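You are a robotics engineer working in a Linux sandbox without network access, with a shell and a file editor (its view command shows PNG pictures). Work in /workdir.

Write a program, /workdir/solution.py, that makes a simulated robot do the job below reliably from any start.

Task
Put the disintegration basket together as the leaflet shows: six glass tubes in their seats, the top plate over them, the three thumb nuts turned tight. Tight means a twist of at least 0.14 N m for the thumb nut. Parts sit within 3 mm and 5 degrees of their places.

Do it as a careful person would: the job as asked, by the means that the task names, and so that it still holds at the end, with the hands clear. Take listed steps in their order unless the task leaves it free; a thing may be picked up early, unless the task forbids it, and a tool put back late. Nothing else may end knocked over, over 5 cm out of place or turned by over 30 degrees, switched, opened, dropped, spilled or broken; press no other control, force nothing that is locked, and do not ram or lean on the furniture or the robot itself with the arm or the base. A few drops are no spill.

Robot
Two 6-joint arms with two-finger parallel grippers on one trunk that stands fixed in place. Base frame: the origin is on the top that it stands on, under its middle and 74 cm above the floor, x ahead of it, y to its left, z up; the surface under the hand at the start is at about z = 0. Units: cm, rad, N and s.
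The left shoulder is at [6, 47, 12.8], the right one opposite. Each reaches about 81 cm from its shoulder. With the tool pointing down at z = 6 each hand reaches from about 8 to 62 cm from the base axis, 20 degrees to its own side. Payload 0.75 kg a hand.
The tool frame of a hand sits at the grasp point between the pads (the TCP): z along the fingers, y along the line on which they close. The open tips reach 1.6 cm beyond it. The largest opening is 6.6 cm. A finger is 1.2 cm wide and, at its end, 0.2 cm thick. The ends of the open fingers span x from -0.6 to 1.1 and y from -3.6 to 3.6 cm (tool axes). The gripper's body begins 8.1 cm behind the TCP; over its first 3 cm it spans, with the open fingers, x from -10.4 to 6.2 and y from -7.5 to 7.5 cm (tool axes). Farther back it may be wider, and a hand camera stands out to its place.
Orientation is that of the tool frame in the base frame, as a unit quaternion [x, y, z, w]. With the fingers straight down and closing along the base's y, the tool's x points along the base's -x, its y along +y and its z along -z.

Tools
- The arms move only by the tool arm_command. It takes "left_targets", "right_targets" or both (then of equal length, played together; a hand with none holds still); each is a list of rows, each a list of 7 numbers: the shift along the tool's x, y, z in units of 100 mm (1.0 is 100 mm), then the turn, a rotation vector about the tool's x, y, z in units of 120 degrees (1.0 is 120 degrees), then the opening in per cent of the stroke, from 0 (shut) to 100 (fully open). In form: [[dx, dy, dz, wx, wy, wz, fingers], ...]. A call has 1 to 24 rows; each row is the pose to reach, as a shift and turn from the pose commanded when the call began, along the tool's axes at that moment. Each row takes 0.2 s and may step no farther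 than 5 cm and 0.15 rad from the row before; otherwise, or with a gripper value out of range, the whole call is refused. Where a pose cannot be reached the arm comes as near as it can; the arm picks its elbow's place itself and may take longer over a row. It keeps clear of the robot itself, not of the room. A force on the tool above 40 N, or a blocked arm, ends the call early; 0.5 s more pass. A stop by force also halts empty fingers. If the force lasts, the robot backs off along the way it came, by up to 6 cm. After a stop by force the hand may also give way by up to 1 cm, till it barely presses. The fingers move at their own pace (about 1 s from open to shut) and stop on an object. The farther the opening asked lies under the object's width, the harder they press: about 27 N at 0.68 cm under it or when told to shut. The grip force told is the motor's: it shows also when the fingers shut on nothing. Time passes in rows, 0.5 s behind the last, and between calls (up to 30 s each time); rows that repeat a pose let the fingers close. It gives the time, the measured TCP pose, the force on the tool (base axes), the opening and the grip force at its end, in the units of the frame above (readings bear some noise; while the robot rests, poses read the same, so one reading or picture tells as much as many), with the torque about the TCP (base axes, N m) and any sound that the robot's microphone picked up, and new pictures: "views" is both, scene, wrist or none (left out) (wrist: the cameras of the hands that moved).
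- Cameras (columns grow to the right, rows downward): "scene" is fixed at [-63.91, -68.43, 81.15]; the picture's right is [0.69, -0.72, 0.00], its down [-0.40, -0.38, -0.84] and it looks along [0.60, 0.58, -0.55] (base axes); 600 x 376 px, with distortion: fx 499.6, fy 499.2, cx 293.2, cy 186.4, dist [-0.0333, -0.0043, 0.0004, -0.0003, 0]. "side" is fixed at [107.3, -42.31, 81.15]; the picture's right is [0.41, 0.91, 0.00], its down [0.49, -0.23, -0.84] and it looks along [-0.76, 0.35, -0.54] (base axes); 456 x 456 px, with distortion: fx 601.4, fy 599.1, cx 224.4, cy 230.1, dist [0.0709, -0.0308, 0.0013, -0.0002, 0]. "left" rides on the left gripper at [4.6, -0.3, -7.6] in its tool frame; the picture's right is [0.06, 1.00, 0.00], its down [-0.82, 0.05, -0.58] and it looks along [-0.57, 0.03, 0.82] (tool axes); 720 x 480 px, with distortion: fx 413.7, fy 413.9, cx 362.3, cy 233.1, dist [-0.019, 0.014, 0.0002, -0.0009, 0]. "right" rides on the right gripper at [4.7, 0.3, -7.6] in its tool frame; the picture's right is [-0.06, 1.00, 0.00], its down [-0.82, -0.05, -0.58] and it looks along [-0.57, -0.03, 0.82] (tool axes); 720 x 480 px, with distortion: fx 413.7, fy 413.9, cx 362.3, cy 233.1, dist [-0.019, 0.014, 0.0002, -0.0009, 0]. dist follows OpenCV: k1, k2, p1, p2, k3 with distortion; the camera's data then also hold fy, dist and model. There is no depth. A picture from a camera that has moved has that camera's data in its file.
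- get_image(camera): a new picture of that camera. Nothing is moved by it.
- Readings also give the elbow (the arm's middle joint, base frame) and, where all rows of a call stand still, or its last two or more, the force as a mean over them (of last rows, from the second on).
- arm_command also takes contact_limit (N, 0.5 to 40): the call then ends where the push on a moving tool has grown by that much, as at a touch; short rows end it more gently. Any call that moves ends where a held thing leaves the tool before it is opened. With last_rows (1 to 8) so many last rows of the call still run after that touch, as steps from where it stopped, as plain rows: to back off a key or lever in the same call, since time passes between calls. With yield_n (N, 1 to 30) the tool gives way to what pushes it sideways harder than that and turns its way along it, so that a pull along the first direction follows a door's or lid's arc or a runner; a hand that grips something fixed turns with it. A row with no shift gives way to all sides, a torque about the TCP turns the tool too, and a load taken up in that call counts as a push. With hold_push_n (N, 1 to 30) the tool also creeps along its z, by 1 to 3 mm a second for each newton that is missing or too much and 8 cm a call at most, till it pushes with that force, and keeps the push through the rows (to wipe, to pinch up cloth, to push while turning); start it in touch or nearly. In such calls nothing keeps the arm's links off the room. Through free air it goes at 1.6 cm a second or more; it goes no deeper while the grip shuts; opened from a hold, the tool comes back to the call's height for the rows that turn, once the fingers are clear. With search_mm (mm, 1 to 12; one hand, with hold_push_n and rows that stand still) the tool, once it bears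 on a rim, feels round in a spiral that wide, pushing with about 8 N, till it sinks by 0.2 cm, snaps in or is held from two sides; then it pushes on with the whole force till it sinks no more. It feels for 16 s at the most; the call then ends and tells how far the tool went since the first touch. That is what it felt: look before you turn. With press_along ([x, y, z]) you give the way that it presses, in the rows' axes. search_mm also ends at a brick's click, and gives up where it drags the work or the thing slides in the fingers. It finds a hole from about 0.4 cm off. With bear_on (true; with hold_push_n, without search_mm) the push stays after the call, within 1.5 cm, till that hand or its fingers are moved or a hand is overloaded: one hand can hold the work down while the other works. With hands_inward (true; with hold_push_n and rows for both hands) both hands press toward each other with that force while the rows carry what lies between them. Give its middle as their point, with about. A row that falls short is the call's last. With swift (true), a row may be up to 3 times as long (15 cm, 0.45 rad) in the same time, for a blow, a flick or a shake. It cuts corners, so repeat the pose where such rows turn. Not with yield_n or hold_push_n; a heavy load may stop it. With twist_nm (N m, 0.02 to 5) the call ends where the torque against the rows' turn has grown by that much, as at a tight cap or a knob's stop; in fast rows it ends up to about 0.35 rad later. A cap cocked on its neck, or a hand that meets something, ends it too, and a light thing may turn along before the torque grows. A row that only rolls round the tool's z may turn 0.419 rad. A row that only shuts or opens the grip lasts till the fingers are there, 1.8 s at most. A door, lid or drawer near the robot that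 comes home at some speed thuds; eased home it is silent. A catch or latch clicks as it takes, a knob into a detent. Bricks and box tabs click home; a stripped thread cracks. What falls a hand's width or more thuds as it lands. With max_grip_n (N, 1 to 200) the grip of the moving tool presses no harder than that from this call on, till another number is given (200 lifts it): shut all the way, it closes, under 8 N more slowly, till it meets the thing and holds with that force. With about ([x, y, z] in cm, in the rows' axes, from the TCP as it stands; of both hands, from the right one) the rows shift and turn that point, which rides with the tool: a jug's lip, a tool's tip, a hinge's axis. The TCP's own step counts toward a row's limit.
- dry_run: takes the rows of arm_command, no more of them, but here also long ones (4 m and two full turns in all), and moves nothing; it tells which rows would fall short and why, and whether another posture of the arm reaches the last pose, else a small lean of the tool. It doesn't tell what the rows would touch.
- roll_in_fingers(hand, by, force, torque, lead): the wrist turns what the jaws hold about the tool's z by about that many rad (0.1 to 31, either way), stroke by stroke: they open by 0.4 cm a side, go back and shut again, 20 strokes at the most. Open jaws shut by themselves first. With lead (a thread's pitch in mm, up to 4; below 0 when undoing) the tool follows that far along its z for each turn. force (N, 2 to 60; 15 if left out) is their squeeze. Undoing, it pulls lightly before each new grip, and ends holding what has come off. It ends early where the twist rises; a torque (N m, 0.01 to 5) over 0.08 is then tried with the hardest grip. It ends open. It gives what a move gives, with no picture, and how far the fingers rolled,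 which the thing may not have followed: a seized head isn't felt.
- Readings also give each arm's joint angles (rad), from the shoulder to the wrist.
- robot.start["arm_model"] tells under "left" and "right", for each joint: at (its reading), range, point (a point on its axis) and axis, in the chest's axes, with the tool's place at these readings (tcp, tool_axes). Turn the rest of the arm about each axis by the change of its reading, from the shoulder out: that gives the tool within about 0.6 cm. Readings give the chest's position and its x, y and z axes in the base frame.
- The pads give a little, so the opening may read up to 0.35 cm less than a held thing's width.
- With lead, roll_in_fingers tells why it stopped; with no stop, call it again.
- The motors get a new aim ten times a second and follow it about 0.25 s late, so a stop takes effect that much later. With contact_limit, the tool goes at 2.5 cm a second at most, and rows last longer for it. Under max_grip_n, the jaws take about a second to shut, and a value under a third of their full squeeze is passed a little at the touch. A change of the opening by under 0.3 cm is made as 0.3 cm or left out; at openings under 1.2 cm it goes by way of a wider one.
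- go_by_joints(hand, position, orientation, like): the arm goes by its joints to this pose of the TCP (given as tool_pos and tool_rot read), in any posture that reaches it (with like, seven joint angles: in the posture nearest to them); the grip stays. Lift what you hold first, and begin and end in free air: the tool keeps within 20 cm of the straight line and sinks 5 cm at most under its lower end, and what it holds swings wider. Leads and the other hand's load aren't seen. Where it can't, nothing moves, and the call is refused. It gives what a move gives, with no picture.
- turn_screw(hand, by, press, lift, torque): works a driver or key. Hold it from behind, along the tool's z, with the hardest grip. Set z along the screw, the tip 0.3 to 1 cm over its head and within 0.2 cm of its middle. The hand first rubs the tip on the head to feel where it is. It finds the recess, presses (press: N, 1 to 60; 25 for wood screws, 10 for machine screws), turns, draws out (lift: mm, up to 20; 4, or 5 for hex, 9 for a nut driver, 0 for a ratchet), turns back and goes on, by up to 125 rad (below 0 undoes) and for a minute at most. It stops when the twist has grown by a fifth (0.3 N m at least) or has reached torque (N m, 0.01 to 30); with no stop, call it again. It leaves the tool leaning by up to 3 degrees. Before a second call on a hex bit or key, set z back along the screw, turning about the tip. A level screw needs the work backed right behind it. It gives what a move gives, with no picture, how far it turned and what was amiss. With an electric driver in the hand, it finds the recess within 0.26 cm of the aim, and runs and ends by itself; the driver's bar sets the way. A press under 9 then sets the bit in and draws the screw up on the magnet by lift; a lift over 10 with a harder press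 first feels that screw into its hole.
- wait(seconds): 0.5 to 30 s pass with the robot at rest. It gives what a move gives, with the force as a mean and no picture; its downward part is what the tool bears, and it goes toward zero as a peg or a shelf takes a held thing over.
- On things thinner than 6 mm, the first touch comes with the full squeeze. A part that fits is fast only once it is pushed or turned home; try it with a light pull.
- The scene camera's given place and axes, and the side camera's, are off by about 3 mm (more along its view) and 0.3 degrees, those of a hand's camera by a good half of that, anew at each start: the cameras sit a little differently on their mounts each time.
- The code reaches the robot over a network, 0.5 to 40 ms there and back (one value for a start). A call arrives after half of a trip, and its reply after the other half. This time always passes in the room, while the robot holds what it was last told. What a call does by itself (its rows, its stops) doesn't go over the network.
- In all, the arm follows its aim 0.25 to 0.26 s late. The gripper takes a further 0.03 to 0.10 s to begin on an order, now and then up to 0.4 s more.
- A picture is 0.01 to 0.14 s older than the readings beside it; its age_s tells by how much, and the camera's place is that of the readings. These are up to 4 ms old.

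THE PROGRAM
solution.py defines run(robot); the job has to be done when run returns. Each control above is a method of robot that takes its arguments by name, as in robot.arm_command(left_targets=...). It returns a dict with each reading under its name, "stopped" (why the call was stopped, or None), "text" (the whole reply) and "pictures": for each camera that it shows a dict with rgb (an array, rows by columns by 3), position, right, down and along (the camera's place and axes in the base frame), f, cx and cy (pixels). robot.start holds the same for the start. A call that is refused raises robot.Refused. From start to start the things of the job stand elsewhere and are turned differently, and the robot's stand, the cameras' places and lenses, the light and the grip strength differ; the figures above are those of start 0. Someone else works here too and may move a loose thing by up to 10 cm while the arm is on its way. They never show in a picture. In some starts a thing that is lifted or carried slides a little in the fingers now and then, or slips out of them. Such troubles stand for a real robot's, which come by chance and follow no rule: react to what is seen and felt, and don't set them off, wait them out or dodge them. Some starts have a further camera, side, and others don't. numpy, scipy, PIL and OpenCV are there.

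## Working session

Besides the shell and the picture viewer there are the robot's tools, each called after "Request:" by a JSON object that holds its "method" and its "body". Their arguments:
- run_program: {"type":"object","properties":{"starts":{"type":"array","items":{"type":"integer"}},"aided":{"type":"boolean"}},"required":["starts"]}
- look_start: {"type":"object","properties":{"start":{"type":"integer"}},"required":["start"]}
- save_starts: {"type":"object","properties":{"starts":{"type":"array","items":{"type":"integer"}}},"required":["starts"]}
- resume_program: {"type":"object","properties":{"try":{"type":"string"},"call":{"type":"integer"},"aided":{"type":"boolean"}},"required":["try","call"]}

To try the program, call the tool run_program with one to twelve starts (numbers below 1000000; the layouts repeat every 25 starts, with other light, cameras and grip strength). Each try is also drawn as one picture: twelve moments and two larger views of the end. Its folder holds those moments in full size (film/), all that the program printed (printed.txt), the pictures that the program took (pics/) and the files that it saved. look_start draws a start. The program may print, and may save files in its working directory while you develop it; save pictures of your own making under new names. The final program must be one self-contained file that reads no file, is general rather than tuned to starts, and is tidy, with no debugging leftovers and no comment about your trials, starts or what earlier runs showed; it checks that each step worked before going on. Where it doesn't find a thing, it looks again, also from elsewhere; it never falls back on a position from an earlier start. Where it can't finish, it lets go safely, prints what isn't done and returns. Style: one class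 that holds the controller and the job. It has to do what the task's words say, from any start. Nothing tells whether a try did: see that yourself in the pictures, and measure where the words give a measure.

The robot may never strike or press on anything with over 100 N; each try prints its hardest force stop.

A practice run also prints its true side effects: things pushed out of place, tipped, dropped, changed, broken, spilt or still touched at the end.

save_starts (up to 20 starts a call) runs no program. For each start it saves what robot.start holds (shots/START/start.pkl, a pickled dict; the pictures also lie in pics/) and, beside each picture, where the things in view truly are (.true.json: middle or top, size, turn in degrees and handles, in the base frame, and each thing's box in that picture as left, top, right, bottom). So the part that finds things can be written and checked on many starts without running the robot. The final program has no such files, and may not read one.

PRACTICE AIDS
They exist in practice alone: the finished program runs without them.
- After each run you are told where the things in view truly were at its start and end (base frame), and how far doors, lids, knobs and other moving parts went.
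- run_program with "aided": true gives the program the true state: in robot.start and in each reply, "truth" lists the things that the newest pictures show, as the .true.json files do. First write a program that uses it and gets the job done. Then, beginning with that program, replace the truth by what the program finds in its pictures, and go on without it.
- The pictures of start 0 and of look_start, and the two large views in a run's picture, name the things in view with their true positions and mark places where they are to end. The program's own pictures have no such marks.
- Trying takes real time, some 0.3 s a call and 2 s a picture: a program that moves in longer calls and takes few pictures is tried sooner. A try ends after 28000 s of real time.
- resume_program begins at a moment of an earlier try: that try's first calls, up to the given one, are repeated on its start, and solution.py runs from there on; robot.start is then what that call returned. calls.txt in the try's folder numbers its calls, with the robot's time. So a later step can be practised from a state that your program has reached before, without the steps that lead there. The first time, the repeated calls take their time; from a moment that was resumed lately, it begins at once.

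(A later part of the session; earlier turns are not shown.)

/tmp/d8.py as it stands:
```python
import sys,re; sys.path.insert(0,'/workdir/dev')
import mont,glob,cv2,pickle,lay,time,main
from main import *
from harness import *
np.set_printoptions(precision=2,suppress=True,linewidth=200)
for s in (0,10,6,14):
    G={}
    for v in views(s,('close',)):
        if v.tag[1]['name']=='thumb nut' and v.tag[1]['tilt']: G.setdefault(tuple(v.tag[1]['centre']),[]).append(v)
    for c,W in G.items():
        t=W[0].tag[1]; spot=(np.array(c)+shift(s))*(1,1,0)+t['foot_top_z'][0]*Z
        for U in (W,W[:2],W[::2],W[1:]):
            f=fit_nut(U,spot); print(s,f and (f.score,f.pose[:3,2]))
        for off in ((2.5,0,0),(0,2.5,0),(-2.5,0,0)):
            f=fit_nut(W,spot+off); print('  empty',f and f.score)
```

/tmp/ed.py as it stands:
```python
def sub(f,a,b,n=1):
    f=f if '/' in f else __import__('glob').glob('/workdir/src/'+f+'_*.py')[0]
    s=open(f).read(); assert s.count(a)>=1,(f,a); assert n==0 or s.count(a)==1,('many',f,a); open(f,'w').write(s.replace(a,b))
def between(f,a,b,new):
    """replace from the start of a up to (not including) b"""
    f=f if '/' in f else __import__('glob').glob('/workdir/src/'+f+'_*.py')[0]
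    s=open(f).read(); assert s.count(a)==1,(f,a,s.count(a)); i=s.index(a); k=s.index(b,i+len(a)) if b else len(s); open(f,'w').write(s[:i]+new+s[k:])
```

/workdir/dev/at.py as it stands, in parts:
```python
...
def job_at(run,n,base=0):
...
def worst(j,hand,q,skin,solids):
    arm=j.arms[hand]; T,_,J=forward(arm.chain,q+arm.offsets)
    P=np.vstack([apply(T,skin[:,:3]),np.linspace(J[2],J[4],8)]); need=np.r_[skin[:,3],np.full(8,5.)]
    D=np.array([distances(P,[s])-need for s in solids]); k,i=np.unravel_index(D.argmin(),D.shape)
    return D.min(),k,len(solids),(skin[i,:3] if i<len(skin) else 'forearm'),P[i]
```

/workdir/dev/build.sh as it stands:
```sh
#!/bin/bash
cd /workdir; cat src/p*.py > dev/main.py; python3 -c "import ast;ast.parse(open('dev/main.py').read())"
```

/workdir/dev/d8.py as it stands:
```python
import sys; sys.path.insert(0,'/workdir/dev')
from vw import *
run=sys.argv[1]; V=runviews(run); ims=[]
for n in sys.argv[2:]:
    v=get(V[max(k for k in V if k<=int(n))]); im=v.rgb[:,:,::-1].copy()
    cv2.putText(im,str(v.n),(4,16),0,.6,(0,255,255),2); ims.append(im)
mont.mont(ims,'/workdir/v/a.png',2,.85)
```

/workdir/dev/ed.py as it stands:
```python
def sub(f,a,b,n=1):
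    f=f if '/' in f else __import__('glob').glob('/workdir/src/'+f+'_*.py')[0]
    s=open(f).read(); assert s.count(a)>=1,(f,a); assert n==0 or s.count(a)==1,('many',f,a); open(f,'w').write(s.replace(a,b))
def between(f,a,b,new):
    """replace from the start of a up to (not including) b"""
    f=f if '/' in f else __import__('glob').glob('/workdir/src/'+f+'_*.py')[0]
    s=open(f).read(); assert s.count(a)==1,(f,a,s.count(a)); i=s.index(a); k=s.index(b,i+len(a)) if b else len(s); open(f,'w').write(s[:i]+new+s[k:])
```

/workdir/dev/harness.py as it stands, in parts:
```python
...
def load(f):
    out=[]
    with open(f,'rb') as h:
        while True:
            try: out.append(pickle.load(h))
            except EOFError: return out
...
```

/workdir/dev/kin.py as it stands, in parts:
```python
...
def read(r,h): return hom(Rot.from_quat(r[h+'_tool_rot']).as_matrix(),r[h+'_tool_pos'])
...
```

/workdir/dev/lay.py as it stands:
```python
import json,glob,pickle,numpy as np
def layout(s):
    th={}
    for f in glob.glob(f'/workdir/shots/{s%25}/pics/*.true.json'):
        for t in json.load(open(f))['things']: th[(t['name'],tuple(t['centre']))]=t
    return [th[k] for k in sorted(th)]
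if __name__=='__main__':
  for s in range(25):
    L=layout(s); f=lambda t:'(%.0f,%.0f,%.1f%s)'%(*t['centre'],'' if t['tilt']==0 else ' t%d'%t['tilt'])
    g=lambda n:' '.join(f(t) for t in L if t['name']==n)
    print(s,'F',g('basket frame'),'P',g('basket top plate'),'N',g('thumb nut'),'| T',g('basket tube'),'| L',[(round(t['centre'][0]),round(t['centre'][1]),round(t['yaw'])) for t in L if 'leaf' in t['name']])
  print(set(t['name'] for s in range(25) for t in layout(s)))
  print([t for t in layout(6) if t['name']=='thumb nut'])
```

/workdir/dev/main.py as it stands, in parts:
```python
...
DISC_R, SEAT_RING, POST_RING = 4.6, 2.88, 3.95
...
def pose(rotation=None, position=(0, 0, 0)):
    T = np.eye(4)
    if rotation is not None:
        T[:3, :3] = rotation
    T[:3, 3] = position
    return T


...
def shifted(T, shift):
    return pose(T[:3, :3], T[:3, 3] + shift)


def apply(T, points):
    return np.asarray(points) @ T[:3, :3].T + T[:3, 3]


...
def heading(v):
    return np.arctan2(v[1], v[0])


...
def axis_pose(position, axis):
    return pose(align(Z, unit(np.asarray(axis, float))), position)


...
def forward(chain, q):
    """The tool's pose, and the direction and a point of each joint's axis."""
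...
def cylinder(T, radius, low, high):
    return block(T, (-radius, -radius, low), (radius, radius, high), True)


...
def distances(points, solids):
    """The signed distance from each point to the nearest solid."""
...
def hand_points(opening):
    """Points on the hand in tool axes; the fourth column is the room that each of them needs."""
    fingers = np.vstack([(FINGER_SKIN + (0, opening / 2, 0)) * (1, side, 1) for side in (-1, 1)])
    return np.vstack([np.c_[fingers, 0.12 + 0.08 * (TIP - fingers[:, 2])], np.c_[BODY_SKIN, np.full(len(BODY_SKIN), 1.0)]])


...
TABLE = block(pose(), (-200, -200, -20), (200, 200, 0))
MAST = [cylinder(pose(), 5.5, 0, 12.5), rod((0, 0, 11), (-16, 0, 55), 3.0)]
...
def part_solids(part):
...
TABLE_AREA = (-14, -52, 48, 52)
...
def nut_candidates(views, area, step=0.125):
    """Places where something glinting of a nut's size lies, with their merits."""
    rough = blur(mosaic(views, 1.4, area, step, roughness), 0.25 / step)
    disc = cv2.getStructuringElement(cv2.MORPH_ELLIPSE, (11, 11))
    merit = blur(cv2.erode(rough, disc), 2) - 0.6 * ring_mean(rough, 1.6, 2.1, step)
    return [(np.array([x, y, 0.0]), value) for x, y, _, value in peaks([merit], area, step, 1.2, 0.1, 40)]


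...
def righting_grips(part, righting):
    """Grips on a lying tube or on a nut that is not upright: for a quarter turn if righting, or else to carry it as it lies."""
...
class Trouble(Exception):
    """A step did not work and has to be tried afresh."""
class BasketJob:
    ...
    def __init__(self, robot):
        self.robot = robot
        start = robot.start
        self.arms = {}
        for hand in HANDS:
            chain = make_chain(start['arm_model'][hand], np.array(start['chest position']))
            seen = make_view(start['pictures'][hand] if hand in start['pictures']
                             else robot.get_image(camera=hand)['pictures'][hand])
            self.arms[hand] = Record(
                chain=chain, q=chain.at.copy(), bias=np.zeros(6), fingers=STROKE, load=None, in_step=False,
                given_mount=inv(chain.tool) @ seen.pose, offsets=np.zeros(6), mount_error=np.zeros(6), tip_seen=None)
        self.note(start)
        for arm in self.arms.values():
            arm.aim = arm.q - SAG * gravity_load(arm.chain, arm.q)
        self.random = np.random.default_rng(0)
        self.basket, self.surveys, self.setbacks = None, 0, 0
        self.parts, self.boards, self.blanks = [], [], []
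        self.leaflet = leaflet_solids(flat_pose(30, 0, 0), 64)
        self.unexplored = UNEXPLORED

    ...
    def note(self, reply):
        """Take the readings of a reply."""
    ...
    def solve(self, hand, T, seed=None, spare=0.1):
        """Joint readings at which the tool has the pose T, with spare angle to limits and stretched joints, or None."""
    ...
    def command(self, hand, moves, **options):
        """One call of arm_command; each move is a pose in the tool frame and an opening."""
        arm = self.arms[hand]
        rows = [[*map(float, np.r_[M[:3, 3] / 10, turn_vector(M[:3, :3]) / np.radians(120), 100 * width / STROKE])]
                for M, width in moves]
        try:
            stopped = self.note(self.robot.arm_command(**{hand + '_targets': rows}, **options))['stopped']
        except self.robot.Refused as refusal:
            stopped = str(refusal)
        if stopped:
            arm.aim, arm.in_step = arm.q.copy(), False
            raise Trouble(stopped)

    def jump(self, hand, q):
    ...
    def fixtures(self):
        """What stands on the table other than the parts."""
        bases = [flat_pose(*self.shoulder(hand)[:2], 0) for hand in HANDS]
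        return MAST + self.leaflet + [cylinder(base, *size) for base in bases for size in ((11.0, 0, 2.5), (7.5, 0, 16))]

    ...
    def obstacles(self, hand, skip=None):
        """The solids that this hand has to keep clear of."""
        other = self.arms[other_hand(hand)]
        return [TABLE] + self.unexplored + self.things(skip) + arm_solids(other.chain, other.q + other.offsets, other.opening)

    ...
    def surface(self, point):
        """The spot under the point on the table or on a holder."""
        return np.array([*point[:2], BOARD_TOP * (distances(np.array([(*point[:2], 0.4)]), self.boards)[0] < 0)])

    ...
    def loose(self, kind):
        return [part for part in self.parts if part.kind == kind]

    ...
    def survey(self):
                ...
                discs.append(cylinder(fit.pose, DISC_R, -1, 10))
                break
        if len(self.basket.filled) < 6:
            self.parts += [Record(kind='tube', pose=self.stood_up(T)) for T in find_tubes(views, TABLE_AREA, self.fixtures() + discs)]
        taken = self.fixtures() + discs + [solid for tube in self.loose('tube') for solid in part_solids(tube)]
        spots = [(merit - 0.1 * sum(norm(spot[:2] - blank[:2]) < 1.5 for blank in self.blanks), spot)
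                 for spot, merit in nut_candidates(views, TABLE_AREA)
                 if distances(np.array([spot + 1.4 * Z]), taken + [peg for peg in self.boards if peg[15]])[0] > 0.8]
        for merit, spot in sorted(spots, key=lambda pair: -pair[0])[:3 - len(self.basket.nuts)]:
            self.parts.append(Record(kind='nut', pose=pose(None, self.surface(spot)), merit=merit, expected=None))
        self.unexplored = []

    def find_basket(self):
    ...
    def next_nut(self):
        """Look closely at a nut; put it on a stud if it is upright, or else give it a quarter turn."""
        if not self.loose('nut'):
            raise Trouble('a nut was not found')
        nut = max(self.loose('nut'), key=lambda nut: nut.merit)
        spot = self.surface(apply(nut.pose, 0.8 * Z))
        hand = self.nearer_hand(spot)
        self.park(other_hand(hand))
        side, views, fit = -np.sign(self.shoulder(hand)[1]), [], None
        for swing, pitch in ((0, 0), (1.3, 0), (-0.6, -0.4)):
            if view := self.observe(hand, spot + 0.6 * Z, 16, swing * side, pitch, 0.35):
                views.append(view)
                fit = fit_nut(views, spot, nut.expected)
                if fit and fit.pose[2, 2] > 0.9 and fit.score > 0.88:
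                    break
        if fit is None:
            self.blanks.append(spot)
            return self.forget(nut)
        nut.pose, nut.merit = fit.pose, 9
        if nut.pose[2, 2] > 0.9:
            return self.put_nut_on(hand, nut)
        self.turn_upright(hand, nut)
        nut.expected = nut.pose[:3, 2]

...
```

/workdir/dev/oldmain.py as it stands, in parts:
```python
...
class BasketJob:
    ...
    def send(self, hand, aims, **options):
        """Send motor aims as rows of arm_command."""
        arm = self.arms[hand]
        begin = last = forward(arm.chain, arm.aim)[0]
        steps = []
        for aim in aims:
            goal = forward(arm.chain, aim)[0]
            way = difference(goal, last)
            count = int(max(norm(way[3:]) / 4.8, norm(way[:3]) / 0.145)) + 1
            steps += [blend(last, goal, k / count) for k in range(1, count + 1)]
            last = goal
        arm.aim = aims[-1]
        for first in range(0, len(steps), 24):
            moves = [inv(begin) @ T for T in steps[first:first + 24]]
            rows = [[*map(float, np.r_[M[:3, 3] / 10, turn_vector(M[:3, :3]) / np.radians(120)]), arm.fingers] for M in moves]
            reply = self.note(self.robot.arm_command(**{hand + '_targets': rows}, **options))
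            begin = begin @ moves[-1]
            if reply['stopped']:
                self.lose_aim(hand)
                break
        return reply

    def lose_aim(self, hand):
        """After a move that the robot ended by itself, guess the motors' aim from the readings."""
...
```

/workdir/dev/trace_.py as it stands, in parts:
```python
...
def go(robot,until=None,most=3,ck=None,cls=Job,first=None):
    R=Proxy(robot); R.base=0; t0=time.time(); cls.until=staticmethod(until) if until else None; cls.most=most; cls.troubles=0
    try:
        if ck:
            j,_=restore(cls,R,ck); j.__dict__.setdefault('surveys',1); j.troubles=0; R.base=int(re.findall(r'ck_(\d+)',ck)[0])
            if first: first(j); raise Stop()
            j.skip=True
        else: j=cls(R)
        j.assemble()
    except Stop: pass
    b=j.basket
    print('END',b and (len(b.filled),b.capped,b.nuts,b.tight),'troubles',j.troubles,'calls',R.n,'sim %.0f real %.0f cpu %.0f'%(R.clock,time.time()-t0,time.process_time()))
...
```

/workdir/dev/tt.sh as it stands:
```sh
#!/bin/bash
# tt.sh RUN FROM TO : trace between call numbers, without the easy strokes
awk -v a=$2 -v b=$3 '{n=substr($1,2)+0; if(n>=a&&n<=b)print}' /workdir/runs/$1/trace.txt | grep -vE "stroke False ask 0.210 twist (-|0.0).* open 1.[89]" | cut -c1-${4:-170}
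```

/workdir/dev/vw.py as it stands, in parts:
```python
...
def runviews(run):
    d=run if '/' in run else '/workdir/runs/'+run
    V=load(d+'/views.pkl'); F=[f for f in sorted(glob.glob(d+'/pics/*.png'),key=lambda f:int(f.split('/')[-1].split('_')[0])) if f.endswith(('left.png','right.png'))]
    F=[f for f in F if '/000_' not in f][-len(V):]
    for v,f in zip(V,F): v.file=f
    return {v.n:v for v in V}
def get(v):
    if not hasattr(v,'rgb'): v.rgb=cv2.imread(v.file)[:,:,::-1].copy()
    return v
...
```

```bash
cd /workdir/dev; cat > d23.py <<'E'
from at import *
import collections
chain,D=pickle.load(open('/workdir/runs/038_start10/dry.pkl','rb'))
j=job_at('035_start10',755); a=j.arms['right']; a.offsets=np.zeros(6)
R=[]
for T,q,r in D:
    if 'every row' in r: bad=0
    elif "row 4: the arm would meet" in r and 'no clear posture' in r: bad=1
    else: continue
    _,ax,P=forward(chain,q); sk=hand_points(6.6); pts=apply(T,sk[:,:3]); S=P[1]
    room=j.room('right',[q],sk,[TABLE]+j.fixtures()[-4:]+MAST)
    R.append((bad,T,q,P,room,r))
print(len(R),sum(r[0] for r in R),'bad with room>0:',sum(r[0] and r[4]>0 for r in R),'good with room>0',sum(not r[0] and r[4]>0 for r in R))
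def seg(p,a,b):
    t=np.clip((p-a)@(b-a)/((b-a)@(b-a)),0,1); return norm(p-a-t[...,None]*(b-a),axis=-1)
bad=np.array([r[0] for r in R],bool)
def sep(f):
    o=np.argsort(f); b=bad[o]; e=np.r_[0,np.cumsum(~b)]+np.r_[np.cumsum(b[::-1])[::-1],0]; k=e.argmin(); return e[k],f[o][min(k,len(f)-1)]
res=[]
for z0,z1 in itertools.product((2,0,-3,-6),(-8,-12,-16,-20)):
  for b0,b1 in ((0,12.8),(0,5),(5,12.8),(12.8,12.8001),(0,.001),(0,20),(-20,12.8)):
    f=np.array([seg(apply(T,np.outer(np.linspace(z0,z1,12),Z)),P[1]*(1,1,0)+b0*Z,P[1]*(1,1,0)+b1*Z).min() for _,T,q,P,*_ in R]); res.append((*sep(f),z0,z1,b0,b1))
print(sorted(res)[:5])
for name,g in dict(elbow=lambda T,q,P:-q[2],wristr=lambda T,q,P:norm((P[4]-P[1])),tcpr=lambda T,q,P:norm((T[:3,3]-P[1])[:2]),upper=lambda T,q,P:seg(apply(T,np.outer(np.linspace(0,-19,12),Z)),P[1],P[2]).min()).items():
    print(name,sep(np.array([g(T,q,P) for _,T,q,P,*_ in R])))
pickle.dump(R,open('/tmp/R.pkl','wb'))
for b,T,q,P,room,r in R:
    if b and room>0: print(q,T[:3,3],'r %.1f way %.0f'%(norm((T[:3,3]-P[1])[:2]),np.degrees(heading(T[:3,3]-P[1]))),T[:3,2],'%.1f'%room,re.findall(r'short by (\S+) cm and (\S+)',r)[-1])
E
python3 d23.py | head -70
```

```text
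450 140 bad with room>0: 15 good with room>0 236
[(np.int64(32), np.float64(19.35731020831523), -6, -20, 0, 0.001), (np.int64(32), np.float64(19.35731020831523), -6, -16, 0, 0.001), (np.int64(32), np.float64(19.35731020831523), -6, -12, 0, 0.001), (np.int64(32), np.float64(19.35731020831523), -6, -8, 0, 0.001), (np.int64(36), np.float64(17.847857260508672), -3, -20, 0, 0.001)]
elbow (np.int64(79), np.float64(-2.6850574047856703))
wristr (np.int64(79), np.float64(19.429073469345536))
tcpr (np.int64(84), np.float64(13.615321318959682))
upper (np.int64(81), np.float64(13.718240445480973))
[ 0.13 -0.06  2.45  0.17  1.53 -0.28] [ 16.17 -42.21   7.13] r 11.3 way 25 [-0.71  0.08 -0.7 ] 1.6 ('2.6', '0.122')
[-0.14 -0.26  2.51  0.1   1.39  1.19] [ 17.97 -46.58   6.9 ] r 12.0 way 2 [-0.46  0.17 -0.87] 0.2 ('3.1', '0.297')
[ 0.32 -0.2   2.52  0.18  1.14 -1.56] [ 19.93 -38.94   4.21] r 16.1 way 30 [-0.34  0.06 -0.94] 1.3 ('0.6', '0.035')
[ 0.1  -0.12  2.64  0.63  1.21 -1.87] [ 16.44 -34.93   4.28] r 16.0 way 49 [-0.46  0.51 -0.73] 0.1 ('0.7', '0.035')
[ 1.25 -0.25  2.53  0.31  1.36 -1.77] [  4.26 -33.67   6.86] r 13.4 way 97 [-0.42 -0.33 -0.84] 0.2 ('3.4', '0.262')
[ 0.61 -0.41  2.58  0.24  1.28 -0.05] [ 13.84 -36.02   7.35] r 13.5 way 54 [-0.36  0.03 -0.93] 0.4 ('1.0', '0.017')
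[ 0.23 -0.1   2.38 -0.19  1.49 -1.26] [ 20.63 -47.56   7.85] r 14.7 way -2 [-0.52 -0.32 -0.79] 3.2 ('0.4', '0.017')
[ 0.24 -0.36  2.58  0.11  1.08 -2.21] [ 20.8  -41.32   5.17] r 15.9 way 21 [-0.17  0.06 -0.98] 0.4 ('1.0', '0.07')
[ 0.14 -0.37  2.72  0.41  0.86 -1.09] [ 20.39 -38.86   2.71] r 16.5 way 29 [-0.07  0.3  -0.95] 0.1 ('0.4', '0.0')
[ 0.86  0.17  2.37 -0.24  1.54  2.18] [ 17.55 -40.71   5.08] r 13.2 way 29 [-0.33 -0.75 -0.57] 1.5 ('3.7', '0.349')
[ 1.45 -0.3   2.47 -0.17  1.48  2.12] [ 10.74 -35.36   9.14] r 12.6 way 68 [ 0.1  -0.49 -0.87] 0.4 ('0.7', '0.052')
[ 0.2   0.06  2.34 -0.07  1.56 -0.76] [ 19.62 -45.59   6.59] r 13.7 way 6 [-0.7  -0.21 -0.68] 2.7 ('1.8', '0.07')
[ 1.12  0.1   2.34  0.19  1.61 -1.94] [  8.31 -33.81   7.09] r 13.4 way 80 [-0.51 -0.61 -0.6 ] 2.1 ('0.7', '0.07')
[ 0.1  -0.03  2.49  0.35  1.33  1.74] [ 18.11 -39.06   4.49] r 14.5 way 33 [-0.59  0.28 -0.76] 0.9 ('0.8', '0.105')
[ 0.25  0.04  2.41  0.23  1.63 -1.05] [ 14.95 -40.06   7.99] r 11.3 way 38 [-0.82  0.02 -0.57] 1.7 ('1.6', '0.105')
```

```bash
cd /workdir/dev; cat > d24.py <<'E'
from at import *
R=pickle.load(open('/tmp/R.pkl','rb')); bad=np.array([r[0] for r in R],bool); S=R[0][3][1]*(1,1,0)
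def sep(f):
    o=np.argsort(f); b=bad[o]; e=np.r_[0,np.cumsum(~b)]+np.r_[np.cumsum(b[::-1])[::-1],0]; k=e.argmin(); return int(e[k]),round(float(f[o][min(k,len(f)-1)]),1),'all bad under %.1f, good lost %d'%(f[bad].max(),(f[~bad]<f[bad].max()).sum())
res=[]
sk=hand_points(6.6)[:,:3]
for name,pts in dict(skin=sk,fingers=sk[sk[:,2]>-7],body=sk[sk[:,2]<-7],nod=sk[(sk[:,0]>-4)&(sk[:,0]<3)],axis=np.outer(np.linspace(-4,-14,10),Z),axis2=np.outer(np.linspace(0,-14,10),Z)).items():
    PP=[apply(T,pts)-S for _,T,*_ in R]
    for r,H in itertools.product((0,4,7,10,13),(0,3,6,9,12.8,16)):
        f=np.array([distances(p,[cylinder(pose(),r+.01,-5,H),cylinder(pose(),50,-90,-80)]).min() if 0 else np.hypot(np.maximum(norm(p[:,:2],axis=1)-r,0),np.maximum(p[:,2]-H,0)).min() for p in PP]); res.append((*sep(f),name,r,H))
for x in sorted(res)[:10]: print(x)
# is it the hand against the upper arm or forearm?
from scipy.optimize import minimize
def seg(p,a,b):
    t=np.clip((p-a)@(b-a)/((b-a)@(b-a)),0,1); return norm(p-a-t[...,None]*(b-a),axis=-1)
A=np.array([[min(norm((apply(T,z*Z)-S-h*Z)) for h in hs) for z in (0,-4,-8,-12,-16,-20) for hs in ((0,),(5,),(10,),(13,),(20,))] for _,T,*_ in R])
print(np.array([sep(f)[0] for f in A.T]).reshape(6,5))
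E
python3 d24.py
```

```text
(24, 0.7, 'all bad under 3.6, good lost 129', 'skin', 10, 9)
(24, 4.3, 'all bad under 7.2, good lost 118', 'skin', 7, 6)
(28, 8.3, 'all bad under 10.6, good lost 100', 'skin', 4, 3)
(29, 6.7, 'all bad under 7.8, good lost 47', 'skin', 4, 6)
(30, 10.1, 'all bad under 11.6, good lost 67', 'skin', 0, 6)
(30, 11.4, 'all bad under 12.5, good lost 40', 'skin', 0, 3)
(31, 0.7, 'all bad under 4.5, good lost 153', 'fingers', 10, 9)
(31, 2.9, 'all bad under 4.2, good lost 58', 'skin', 7, 9)
(31, 13.1, 'all bad under 14.9, good lost 81', 'skin', 0, 0)
(32, 2.0, 'all bad under 6.3, good lost 170', 'skin', 10, 6)
[[ 57  70  94 110 136]
 [ 35  49  71  91 125]
 [ 38  41  59  77 108]
 [ 52  45  59  69 102]
 [ 72  64  67  73  93]
 [ 81  80  76  79  90]]
```

```bash
cd /workdir/dev; cat > d24.py <<'E'
from at import *
R=pickle.load(open('/tmp/R.pkl','rb')); bad=np.array([r[0] for r in R],bool); S=R[0][3][1]*(1,1,0)
sk=hand_points(6.6); PP=[apply(T,sk[:,:3]) for _,T,*_ in R]
for sizes in (((11,2.5),(7.5,16)),((12,7),(10.3,10),(7.5,16)),((11.5,7),(7.5,16)),((11.5,9),(7.5,16)),((11,10),(7.5,16)),((12,5),(11,9),(7.5,16)),((12,9),(7.5,16)),((12,7),(7.5,16))):
    so=[TABLE]+MAST+[cylinder(pose(None,S),r,0,h) for r,h in sizes]
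    f=np.array([(distances(p,so)-sk[:,3]).min() for p in PP]); print(sizes,'bad passed',(f[bad]>0).sum(),'good passed',(f[~bad]>0).sum())
E
python3 d24.py; python3 d8.py 035_start10 748 750 752 755
```

```text
((11, 2.5), (7.5, 16)) bad passed 15 good passed 236
((12, 7), (10.3, 10), (7.5, 16)) bad passed 1 good passed 213
((11.5, 7), (7.5, 16)) bad passed 4 good passed 227
((11.5, 9), (7.5, 16)) bad passed 0 good passed 214
((11, 10), (7.5, 16)) bad passed 0 good passed 213
((12, 5), (11, 9), (7.5, 16)) bad passed 0 good passed 222
((12, 9), (7.5, 16)) bad passed 0 good passed 205
((12, 7), (7.5, 16)) bad passed 3 good passed 222
```

View /workdir/v/a.png

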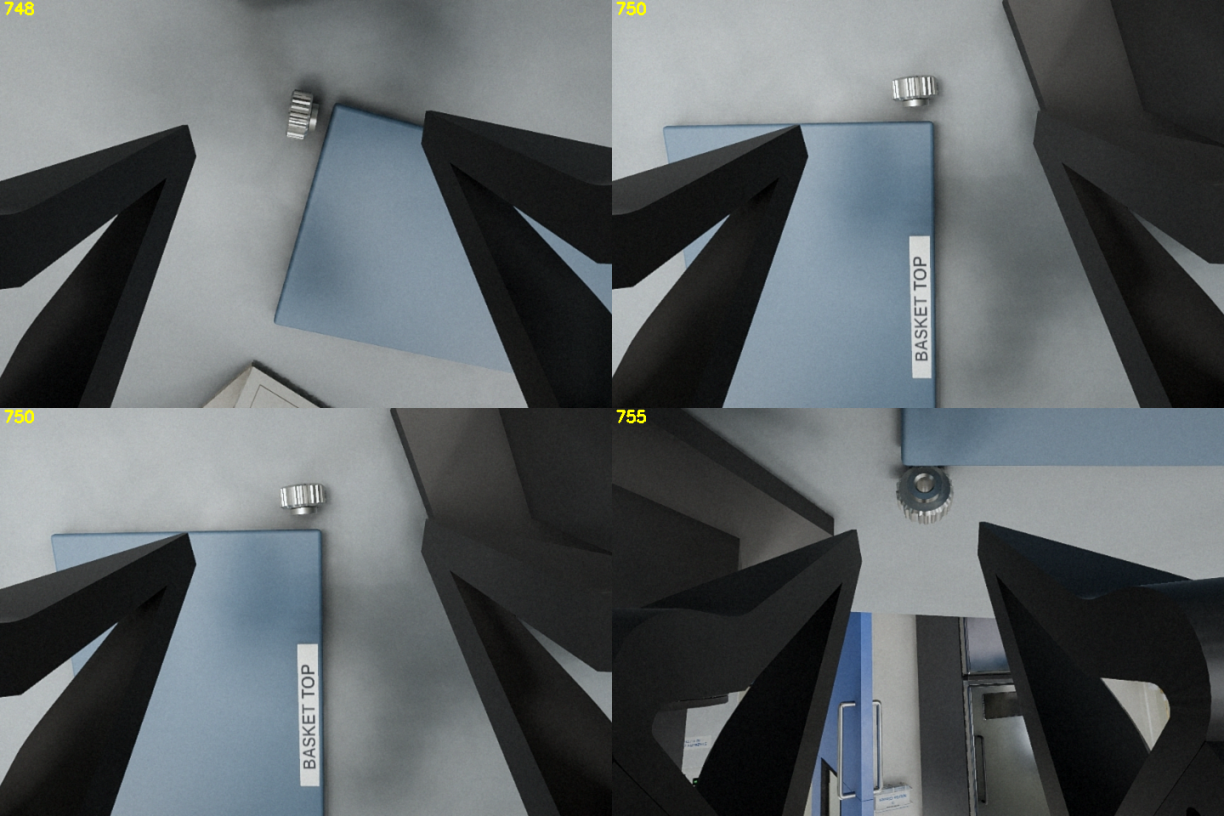

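```bash
cd /workdir; python3 - <<'E'
import sys; sys.path.insert(0,'dev')
from ed import *
sub('p5','((11.0, 0, 2.5), (7.5, 0, 16))','((12, 0, 5), (11, 0, 9), (7.5, 0, 16))')
sub('p5','''            stopped = self.note(self.robot.arm_command(**{hand + '_targets': rows}, **options))['stopped']
        except self.robot.Refused as refusal:
            stopped = str(refusal)
        if stopped:
            arm.aim, arm.in_step = arm.q.copy(), False
            raise Trouble(stopped)
''','''            reply = self.note(self.robot.arm_command(**{hand + '_targets': rows}, **options))
        except self.robot.Refused as refusal:
            raise Trouble(str(refusal)) from None
        if reply['stopped'] or 'out of reach' in reply['text']:
            arm.aim, arm.in_step = arm.q.copy(), False
        if reply['stopped']:
            raise Trouble(reply['stopped'])
''')
sub('p5','''            raise Trouble(str(refusal)) from None
''','''            reply = {'stopped': str(refusal)}
''')
E
dev/build.sh; cd dev; python3 - <<'E'
import lay,numpy as np
R=[]
for s in range(25):
    for t in lay.layout(s):
        if t['name'] in('thumb nut','basket tube','basket top plate'):
            c=np.array(t['centre']); R.append((round(min(np.hypot(c[0]-6,c[1]-y) for y in (47,-47)),1),s,t['name'],t['centre'],t['tilt']))
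R.sort(); print(*R[:10],sep='\n'); print(*R[-5:],sep='\n')
E
cat > d25.py <<'E'
"""nut candidates of the surveys in a run"""
import sys,re; sys.path.insert(0,'/workdir/dev')
from vw import *
from at import job_at
for run in sys.argv[1:]:
    V=runviews(run); tr=open(f'/workdir/runs/{run}/trace.txt').read()
    for a,b in zip(re.findall(r'\[(\d+) \d+s\] survey',tr),re.findall(r'\[(\d+) \d+s\]   found',tr)):
        vs=[get(V[n]) for n in sorted(V) if int(a)<n<=int(b)][:18]; j=job_at(run,int(b))
        truth=[t for t in {tuple(t['centre']):t for v in vs for t in v.truth if t['name']=='thumb nut' and t['centre'][2]<3}.values()]
        taken=j.fixtures()+[cylinder(j.basket.pose,DISC_R,0,13)]+[cylinder(p.pose,DISC_R,-1,10) for p in j.loose('plate')]+[s for t in j.loose('tube') for s in part_solids(t)]+[p for p in j.boards if p[15]]
        C=[(p,m) for p,m in nut_candidates(vs,TABLE_AREA) if distances(np.array([p+1.4*Z]),taken)[0]>.8]
        tag=lambda p:next(('*t%d'%t['tilt'] for t in truth if norm(p[:2]-t['centre'][:2])<1.8),'')
        print(run,b,len(truth),' '.join('%.2f%s'%(m,tag(p) or '(%.0f,%.0f)'%tuple(p[:2])) for p,m in C[:7]))
        for v in vs: del v.rgb,v.layers,v.free,v.slopes
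E
python3 d25.py 035_start10 035_start13 035_start0
```

```text
(np.float64(12.7), 0, 'basket tube', [10.4, 35.1, 3.9], 0)
(np.float64(13.0), 5, 'basket tube', [8.7, 34.3, 3.9], 0)
(np.float64(13.0), 14, 'basket tube', [7.5, 34.1, 3.9], 0)
(np.float64(13.4), 5, 'thumb nut', [10.7, -34.4, 0.6], 0)
(np.float64(13.4), 13, 'thumb nut', [8.2, -33.8, 1.4], 0)
(np.float64(13.4), 20, 'basket tube', [2.3, 34.1, 3.9], 0)
(np.float64(13.5), 8, 'thumb nut', [17.1, -39.4, 0.6], 0)
(np.float64(13.6), 12, 'thumb nut', [17.6, -39.9, 1.4], 0)
(np.float64(13.7), 4, 'thumb nut', [1.6, -34.0, 0.6], 0)
(np.float64(13.7), 20, 'thumb nut', [14.6, -36.3, 0.6], 0)
(np.float64(41.1), 24, 'basket tube', [22.7, 9.5, 1.2], 90)
(np.float64(42.3), 9, 'basket tube', [23.2, 8.4, 3.9], 0)
(np.float64(43.2), 10, 'basket tube', [25.2, 8.3, 3.9], 0)
(np.float64(43.2), 12, 'basket tube', [23.8, 7.6, 3.9], 0)
(np.float64(44.2), 11, 'basket tube', [27.0, 8.1, 3.9], 0)
035_start10 76 3 0.43*t0 0.41*t0 0.33*t90 0.31(14,23) 0.28(12,-25) 0.27(14,16) 0.26(14,-31)
035_start10 817 1 0.31(14,23) 0.29*t90 0.28(12,-25) 0.27(14,16) 0.27(14,20) 0.25(14,-31) 0.24(14,-29)
035_start10 873 1 0.31(14,23) 0.28(12,-25) 0.28*t90 0.27(14,20) 0.27(14,16) 0.26(14,-31) 0.25(13,-28)
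035_start10 929 1 0.31(14,23) 0.28(12,-25) 0.27(14,16) 0.26(14,-31) 0.26*t90 0.25(-5,-4) 0.25(14,20)
035_start10 985 1 0.35*t90 0.31(14,23) 0.27(12,-25) 0.27(14,20) 0.26(14,16) 0.26(14,-31) 0.24(13,-29)
035_start13 76 3 0.46*t0 0.38*t0 0.36*t0 0.30(9,27) 0.27(9,20) 0.26(8,-30) 0.26(9,23)
035_start13 484 2 0.37*t0 0.35*t0 0.30(9,27) 0.28(8,-23) 0.27(8,-30) 0.26(9,20) 0.25(8,-27)
035_start13 562 2 0.36*t0 0.36*t0 0.30(9,27) 0.28(8,-23) 0.27(9,24) 0.26(8,-30) 0.26(8,-27)
035_start13 797 2 0.36*t90 0.35*t0 0.30(9,27) 0.27(9,20) 0.27(8,-30) 0.26(8,-23) 0.24(8,-27)
035_start13 917 1 0.35*t90 0.29(9,27) 0.28(8,-23) 0.27(8,-30) 0.27(9,24) 0.26(9,20) 0.25(8,-27)
035_start0 76 3 0.41*t0 0.37*t90 0.35*t0 0.30(14,-18) 0.27(14,32) 0.26(14,-22) 0.25(14,-24)
035_start0 321 3 0.41*t0 0.36*t90 0.35*t0 0.29(14,-18) 0.29(14,32) 0.25(14,-24) 0.24(14,28)
035_start0 1136 1 0.43*t180 0.31(14,-18) 0.27(14,-21) 0.27(14,25) 0.27(14,32) 0.26(14,-24) 0.24(14,28)
035_start0 1518 1 0.41*t0 0.30(14,-18) 0.28(14,32) 0.27(14,25) 0.26(14,-21) 0.26(14,-24) 0.25(14,28)
035_start0 1647 1 0.38*t0 0.30(14,-18) 0.27(14,25) 0.27(14,-21) 0.27(14,32) 0.27(14,-24) 0.24(14,28)
```

```bash
cd /workdir; python3 - <<'E'
import sys; sys.path.insert(0,'dev')
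from ed import *
sub('p6','''        for merit, spot in sorted(spots, key=lambda pair: -pair[0])[:3 - len(self.basket.nuts)]:
            self.parts.append(Record(kind='nut', pose=pose(None, self.surface(spot)), merit=merit, expected=None))
        self.unexplored = []
''','''        nuts = [Record(kind='nut', pose=pose(None, self.surface(spot)), merit=merit, expected=None)
                for merit, spot in sorted(spots, key=lambda pair: -pair[0])]
        missing = 3 - len(self.basket.nuts)
        self.parts += nuts[:missing]
        self.doubtful, self.unexplored = [nut for nut in nuts[missing:missing + 5] if nut.merit > 0.2], []
''')
sub('p5','self.parts, self.boards, self.blanks = [], [], []','self.parts, self.boards, self.doubtful, self.blanks = [], [], [], []')
sub('p8','''        if not self.loose('nut'):
            raise Trouble('a nut was not found')
''','''        if not self.loose('nut'):
            if not self.doubtful:
                raise Trouble('a nut was not found')
            self.parts.append(self.doubtful.pop(0))
''')
sub('dev/trace_.py',"j.__dict__.setdefault('surveys',1);","j.__dict__.setdefault('surveys',1); j.__dict__.setdefault('doubtful',[]);")
E
dev/build.sh; dev/tt.sh 035_start13 735 830 190 | grep -v "nut height"; dev/tt.sh 035_start13 915 1200 190 | grep -v "nut height" | head -30;  dev/tt.sh 035_start0 1040 1392 190 | grep -E "STEP|take|TROU|see nut|grip.*-> [23]"
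```

```text
[740 974s]   grip right 0.00 -> 1.86 [ 18.04 -35.22   2.76]
[742 977s]   held nut [ 0.11 -0.    1.94] [ 0.01  0.   -1.  ] 1.00 err [ 0.18 -0.09 -0.01] t1
[742 977s]  mate
[743 980s]    TEXT ['heard: thud']
[743 980s] TROUBLE stopped in row 11 (right hand): the held thing left the tool; the commanded pose is now the measured one ['next_nut:1882', 'put_nut_on:1891', 'mate:1721', 'travel:1336', '
[743 980s]  recover
[745 982s]   grip right 0.80 -> 0.8 [ 21.86 -21.87  15.43]
[748 986s] survey
[796 1048s]   see basket [17.86  0.21  0.02] d [0.11 0.03 0.03 0.01] 0.89/278 err [ 0.17 -0.   -0.  ] t0
[797 1052s]   found 8 [('b', 17.9, 0.2, 4.6, 1.0), ('n', 26.1, 23.4, 0.6, 0.36000001430511475), ('n', 8.1, -33.9, 1.4, 0.3499999940395355)]
[797 1052s] STEP 14 [0, 1, 2, 3, 4, 5] True {1} {1} cpu 57
[803 1065s] STEP 15 [0, 1, 2, 3, 4, 5] True {1} {1} cpu 58
[806 1070s]  take nut z [-0.06 -0.24 -0.97] o 2.8 c -1.9
[808 1072s]   see nut [  8.49 -33.75   0.89] d [ 0.    0.03 -0.01 -0.  ] 0.88/52 err [0.29 0.05 0.09] t0
[820 1083s]   grip right 0.00 -> 1.82 [  8.65 -33.19   2.79]
[822 1085s]   held nut [ 0.17 -0.    2.13] [ 0.24  0.   -0.97] 0.85 err [ 0.27  0.08 -0.1 ] t0
[822 1085s]  mate
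[824 1089s]   held nut [ 0.18 -0.    2.13] [ 0.24  0.   -0.97] 0.85 err [ 0.35  0.09 -0.03] t1
[824 1089s]   see basket [17.97  0.29  0.07] d [-0.53  0.11  0.08  0.04] 0.82/82 err [0.28 0.08 0.04] t0
[827 1091s]   held nut [ 0.18 -0.    2.13] [ 0.24  0.   -0.97] 0.92 err [ 0.31  0.14 -0.02] t0
[827 1091s]   see basket [17.97  0.29  0.07] d [ 0.28  0.   -0.   -0.  ] 0.82/83 err [0.29 0.08 0.04] t0
[916 1214s]   see basket [18.06 -0.02  0.01] d [-0.17  0.03  0.02 -0.02] 0.93/252 err [ 0.17 -0.03 -0.02] t0
[917 1218s]   found 8 [('b', 18.1, -0.0, 4.6, 1.0), ('n', 8.8, 26.9, 1.4, 0.29)]
[917 1218s] STEP 17 [0, 1, 2, 3, 4, 5] True {0, 1} {1} cpu 67
[917 1218s]  tighten
[917 1218s]  shift_basket
[919 1224s]   see basket [18.06 -0.04 -0.  ] d [ 0.1  -0.   -0.01 -0.01] 0.87/202 err [ 0.17 -0.04 -0.03] t0
[928 1234s]   grip left 0.00 -> 1.06 [18.03 -0.12 11.7 ]
[931 1238s]   press lag [ 0.05 -0.03  0.01] F [0.5 4.1 2. ]
[933 1241s]   grip left 2.26 -> 2.28 [18.12 -0.11 11.72]
[945 1262s]   see basket [18.09  0.1   0.02] d [ 0.41  0.08 -0.01 -0.05] 0.83/254 err [ 0.2   0.11 -0.  ] t0
[963 1289s]   grip left 2.21 -> 2.17 [17.48  4.48  9.85]
[1049 1421s]   stroke hard ask 0.200 angle 0.9 twist 0.160 open 1.82 
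[1055 1428s]   grip right 2.80 -> 2.81 [21.17 -1.62 10.48]
[1055 1428s]   stroke stopped ask 0.200 angle 0.9 twist -0.100 open 1.82 stopped in row 7 (right hand): the torque grew by the amount asked; th
[1064 1438s]   grip right 2.80 -> 2.81 [20.5  -1.33 10.32]
[1064 1438s]   stroke stopped ask 0.200 angle 0.9 twist -0.070 open 1.82 stopped in row 5 (right hand): the torque grew by the amount asked; th
[1067 1440s]   grip left 3.17 -> 3.19 [19.18  5.04 10.08]
[1071 1449s]   grip right 3.81 -> 3.8 [20.54 -1.38 10.42]
[1084 1471s]   see basket [17.12  1.63 -0.02] d [ 0.05  0.02  0.02 -0.03] 0.94/252 err [ 0.04 -0.07 -0.05] t0
[1085 1475s] STEP 18 [0, 1, 2, 3, 4, 5] True {0, 1} {0, 1} cpu 73
[1091 1488s] STEP 19 [0, 1, 2, 3, 4, 5] True {0, 1} {0, 1} cpu 74
[1091 1488s] TROUBLE a nut was not found ['next_nut:1865']
[1054 1304s]   grip right 2.80 -> 2.83 [14.65  2.82 10.55]
[1066 1316s]   grip right 2.80 -> 2.82 [14.46  2.68 10.31]
[1073 1328s]   grip right 3.82 -> 3.83 [14.45  2.76 10.43]
[1087 1354s] STEP 16 [0, 1, 2, 3, 4, 5] True {0, 1} {0, 1} cpu 63
[1087 1354s] TROUBLE a nut was not found ['next_nut:1865']
[1136 1418s] STEP 17 [0, 1, 2, 3, 4, 5] True {0, 1} {0, 1} cpu 68
[1142 1430s]  take nut z [ 0.03 -0.01 -1.  ] o 3.4 c -1.4
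[1144 1437s]   see nut [ 34.14 -33.6    1.1 ] d [-0.    0.03  0.07  0.01] 0.83/60 err [-0.05 -0.2  -0.1 ] t180
[1158 1452s]   grip right 2.83 -> 2.83 [ 33.96 -32.19   1.97]
[1159 1454s] STEP 18 [0, 1, 2, 3, 4, 5] True {0, 1} {0, 1} cpu 73
[1165 1467s]  take nut z [-0.03  0.02 -1.  ] o 3.4 c -1.4
[1167 1474s]   see nut [ 33.67 -32.01   1.13] d [-0.    0.06  0.06  0.01] 0.85/59 err [-0.13 -0.21 -0.07] t180
[1181 1489s]   grip right 2.83 -> 2.83 [ 34.   -34.8    1.84]
[1182 1490s] STEP 19 [0, 1, 2, 3, 4, 5] True {0, 1} {0, 1} cpu 79
[1188 1503s]  take nut z [ 0.04 -0.01 -1.  ] o 2.8 c -1.5
[1190 1510s]   see nut [ 33.54 -34.54   1.11] d [-0.    0.03  0.06  0.01] 0.88/60 err [-0.06 -0.14 -0.09] t180
[1204 1524s]   grip right 2.89 -> 2.9 [ 33.91 -37.07   1.89]
[1205 1526s] STEP 20 [0, 1, 2, 3, 4, 5] True {0, 1} {0, 1} cpu 84
[1211 1537s]  take nut z [ 0.03 -0.02 -1.  ] o 3.4 c -1.7
[1213 1543s]   see nut [ 33.59 -37.16   1.11] d [0.   0.05 0.05 0.01] 0.80/60 err [-0.11 -0.17 -0.09] t180
[1227 1558s]   grip right 2.86 -> 2.86 [ 34.05 -34.69   1.92]
[1228 1560s] STEP 21 [0, 1, 2, 3, 4, 5] True {0, 1} {0, 1} cpu 89
[1234 1573s]  take nut z [-0.03  0.03 -1.  ] o 3.4 c -1.5
[1236 1580s]   see nut [ 33.75 -34.67   1.11] d [0.   0.13 0.07 0.01] 0.87/60 err [-0.05 -0.17 -0.09] t180
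[1254 1598s]   grip right 2.81 -> 2.82 [ 34.07 -34.75   1.94]
[1255 1600s] STEP 22 [0, 1, 2, 3, 4, 5] True {0, 1} {0, 1} cpu 94
[1261 1613s]  take nut z [ 0.03 -0.02 -1.  ] o 3.4 c -1.3
[1263 1620s]   see nut [ 33.68 -34.51   1.09] d [-0.    0.08  0.08  0.01] 0.78/60 err [-0.02 -0.11 -0.11] t178
[1277 1635s]   grip right 2.81 -> 2.82 [ 34.05 -34.44   1.82]
[1278 1636s] STEP 23 [0, 1, 2, 3, 4, 5] True {0, 1} {0, 1} cpu 99
[1284 1647s]  take nut z [ 0.42 -0.69 -0.59] o 3.4 c 0.9
[1286 1653s]   see nut [ 33.84 -34.51   0.9 ] d [-0.    0.24  0.11 -0.23] 0.58/72 err [ 0.04 -0.11 -0.3 ] t180
[1301 1672s]   grip right 2.88 -> 2.88 [ 31.54 -32.9    1.51]
[1302 1674s] STEP 24 [0, 1, 2, 3, 4, 5] True {0, 1} {0, 1} cpu 101
[1308 1689s]  take nut z [-0.04  0.06 -1.  ] o 3.4 c -2.7
[1310 1694s]   see nut [ 31.55 -32.41   0.72] d [ 0.    0.   -0.08 -0.04] 0.74/54 err [ 0.02 -0.21 -0.26] t90
[1330 1713s]   grip right 2.89 -> 2.9 [ 31.13 -34.72   2.2 ]
[1331 1715s] STEP 25 [0, 1, 2, 3, 4, 5] True {0, 1} {0, 1} cpu 104
[1337 1730s]  take nut z [ 0.01 -0.02 -1.  ] o 3.4 c -2.6
[1339 1734s]   see nut [ 31.34 -35.13   0.71] d [-0.05  0.06 -0.01 -0.02] 0.69/68 err [-0.06 -0.21 -0.25] t90
[1353 1749s]   grip right 2.89 -> 2.9 [ 33.76 -32.19   2.09]
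[1354 1751s] STEP 26 [0, 1, 2, 3, 4, 5] True {0, 1} {0, 1} cpu 106
[1360 1765s]  take nut z [ 0.39 -0.65 -0.65] o 3.4 c -0.2
[1362 1770s]   see nut [ 34.06 -32.5    0.63] d [ 0.02  0.06  0.06 -0.08] 0.92/52 err [-0.05 -0.09 -0.32] t90
[1379 1791s]   grip right 2.89 -> 2.9 [ 34.5  -39.28   1.57]
[1380 1793s] STEP 27 [0, 1, 2, 3, 4, 5] True {0, 1} {0, 1} cpu 108
[1382 1796s]  take nut z [-0. -0. -1.] o 3.4 c -1.4
[1384 1798s]   see nut [ 33.66 -39.51  -0.03] d [-0.    0.    0.04 -0.01] 1.00/52 err [-0.13 -0.21 -0.03] t0
```

```bash
cd /workdir/dev; python3 d8.py 035_start0 1138 1140 1144 1286; cat > d26.py <<'E'
from at import *
import collections
j=job_at('035_start0',1141); nut=j.loose('nut')[0]; nut.pose=axis_pose((34.1,-33.6,1.2),-Z); h='right'
G=righting_grips(nut,True); print(len(G),'tilts',collections.Counter(round(np.degrees(np.arccos(-g.pose[2,2]))) for g in G))
so=j.obstacles(h); c=collections.Counter()
for g in G:
    Q=[j.solve(h,shifted(g.pose,s*g.back)) for s in (0,.5,1)]
    if any(q is None for q in Q): c['unreachable']+=1; continue
    w=min((worst(j,h,q,hand_points(g.opening),so) for q in Q),key=lambda w:w[0]); c[('ok' if w[0]>0 else (w[1],w[2]))]+=1
    if w[0]>-.15: print('%.2f'%w[0],w[1],w[3],g.pose[:3,2],g.pose[:3,0],g.opening)
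print(c)
E
python3 d26.py | tail -40
```

```text
864 tilts Counter({56: 192, 62: 192, 43: 96, 49: 96, 54: 96, 61: 96, 40: 48, 47: 48})
0.03 0 [ 6.2 -1.2 -7.2] [-0.23  0.78 -0.59] [ 0.16 -0.56 -0.81] 3.4
0.03 0 [ 6.2 -1.2 -7.2] [-0.23  0.78 -0.59] [ 0.16 -0.56 -0.81] 2.8
0.03 0 [ 6.2 -1.2 -7.2] [-0.02  0.81 -0.59] [ 0.01 -0.59 -0.81] 3.4
0.03 0 [ 6.2 -1.2 -7.2] [-0.02  0.81 -0.59] [ 0.01 -0.59 -0.81] 2.8
0.03 0 [ 6.2 -1.2 -7.2] [ 0.19  0.79 -0.59] [-0.14 -0.57 -0.81] 3.4
0.03 0 [ 6.2 -1.2 -7.2] [ 0.19  0.79 -0.59] [-0.14 -0.57 -0.81] 2.8
0.03 0 [ 6.2  1.2 -7.2] [ 0.39  0.71 -0.59] [-0.28 -0.52 -0.81] 3.4
0.03 0 [ 6.2  1.2 -7.2] [ 0.39  0.71 -0.59] [-0.28 -0.52 -0.81] 2.8
0.03 0 [ 6.2 -1.2 -7.2] [ 0.81  0.02 -0.59] [-0.59 -0.01 -0.81] 3.4
0.03 0 [ 6.2 -1.2 -7.2] [ 0.81  0.02 -0.59] [-0.59 -0.01 -0.81] 2.8
0.03 0 [ 6.2 -1.2 -7.2] [-0.81 -0.02 -0.59] [ 0.59  0.01 -0.81] 3.4
0.03 0 [ 6.2 -1.2 -7.2] [-0.81 -0.02 -0.59] [ 0.59  0.01 -0.81] 2.8
0.03 0 [ 6.2 -1.2 -7.2] [-0.79  0.19 -0.59] [ 0.57 -0.14 -0.81] 3.4
0.03 0 [ 6.2 -1.2 -7.2] [-0.79  0.19 -0.59] [ 0.57 -0.14 -0.81] 2.8
0.03 0 [ 6.2 -1.2 -7.2] [-0.71  0.39 -0.59] [ 0.52 -0.28 -0.81] 3.4
0.03 0 [ 6.2 -1.2 -7.2] [-0.71  0.39 -0.59] [ 0.52 -0.28 -0.81] 2.8
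0.03 0 [ 6.2 -1.2 -7.2] [-0.58  0.56 -0.59] [ 0.42 -0.41 -0.81] 3.4
0.03 0 [ 6.2 -1.2 -7.2] [-0.58  0.56 -0.59] [ 0.42 -0.41 -0.81] 2.8
0.03 0 [ 6.2 -1.2 -7.2] [-0.42  0.69 -0.59] [ 0.31 -0.5  -0.81] 3.4
0.03 0 [ 6.2 -1.2 -7.2] [-0.42  0.69 -0.59] [ 0.31 -0.5  -0.81] 2.8
Counter({(np.int64(0), 52): 455, 'unreachable': 204, (np.int64(3), 52): 150, (np.int64(10), 52): 25, 'ok': 20, (np.int64(8), 52): 8, (np.int64(9), 52): 2})
```

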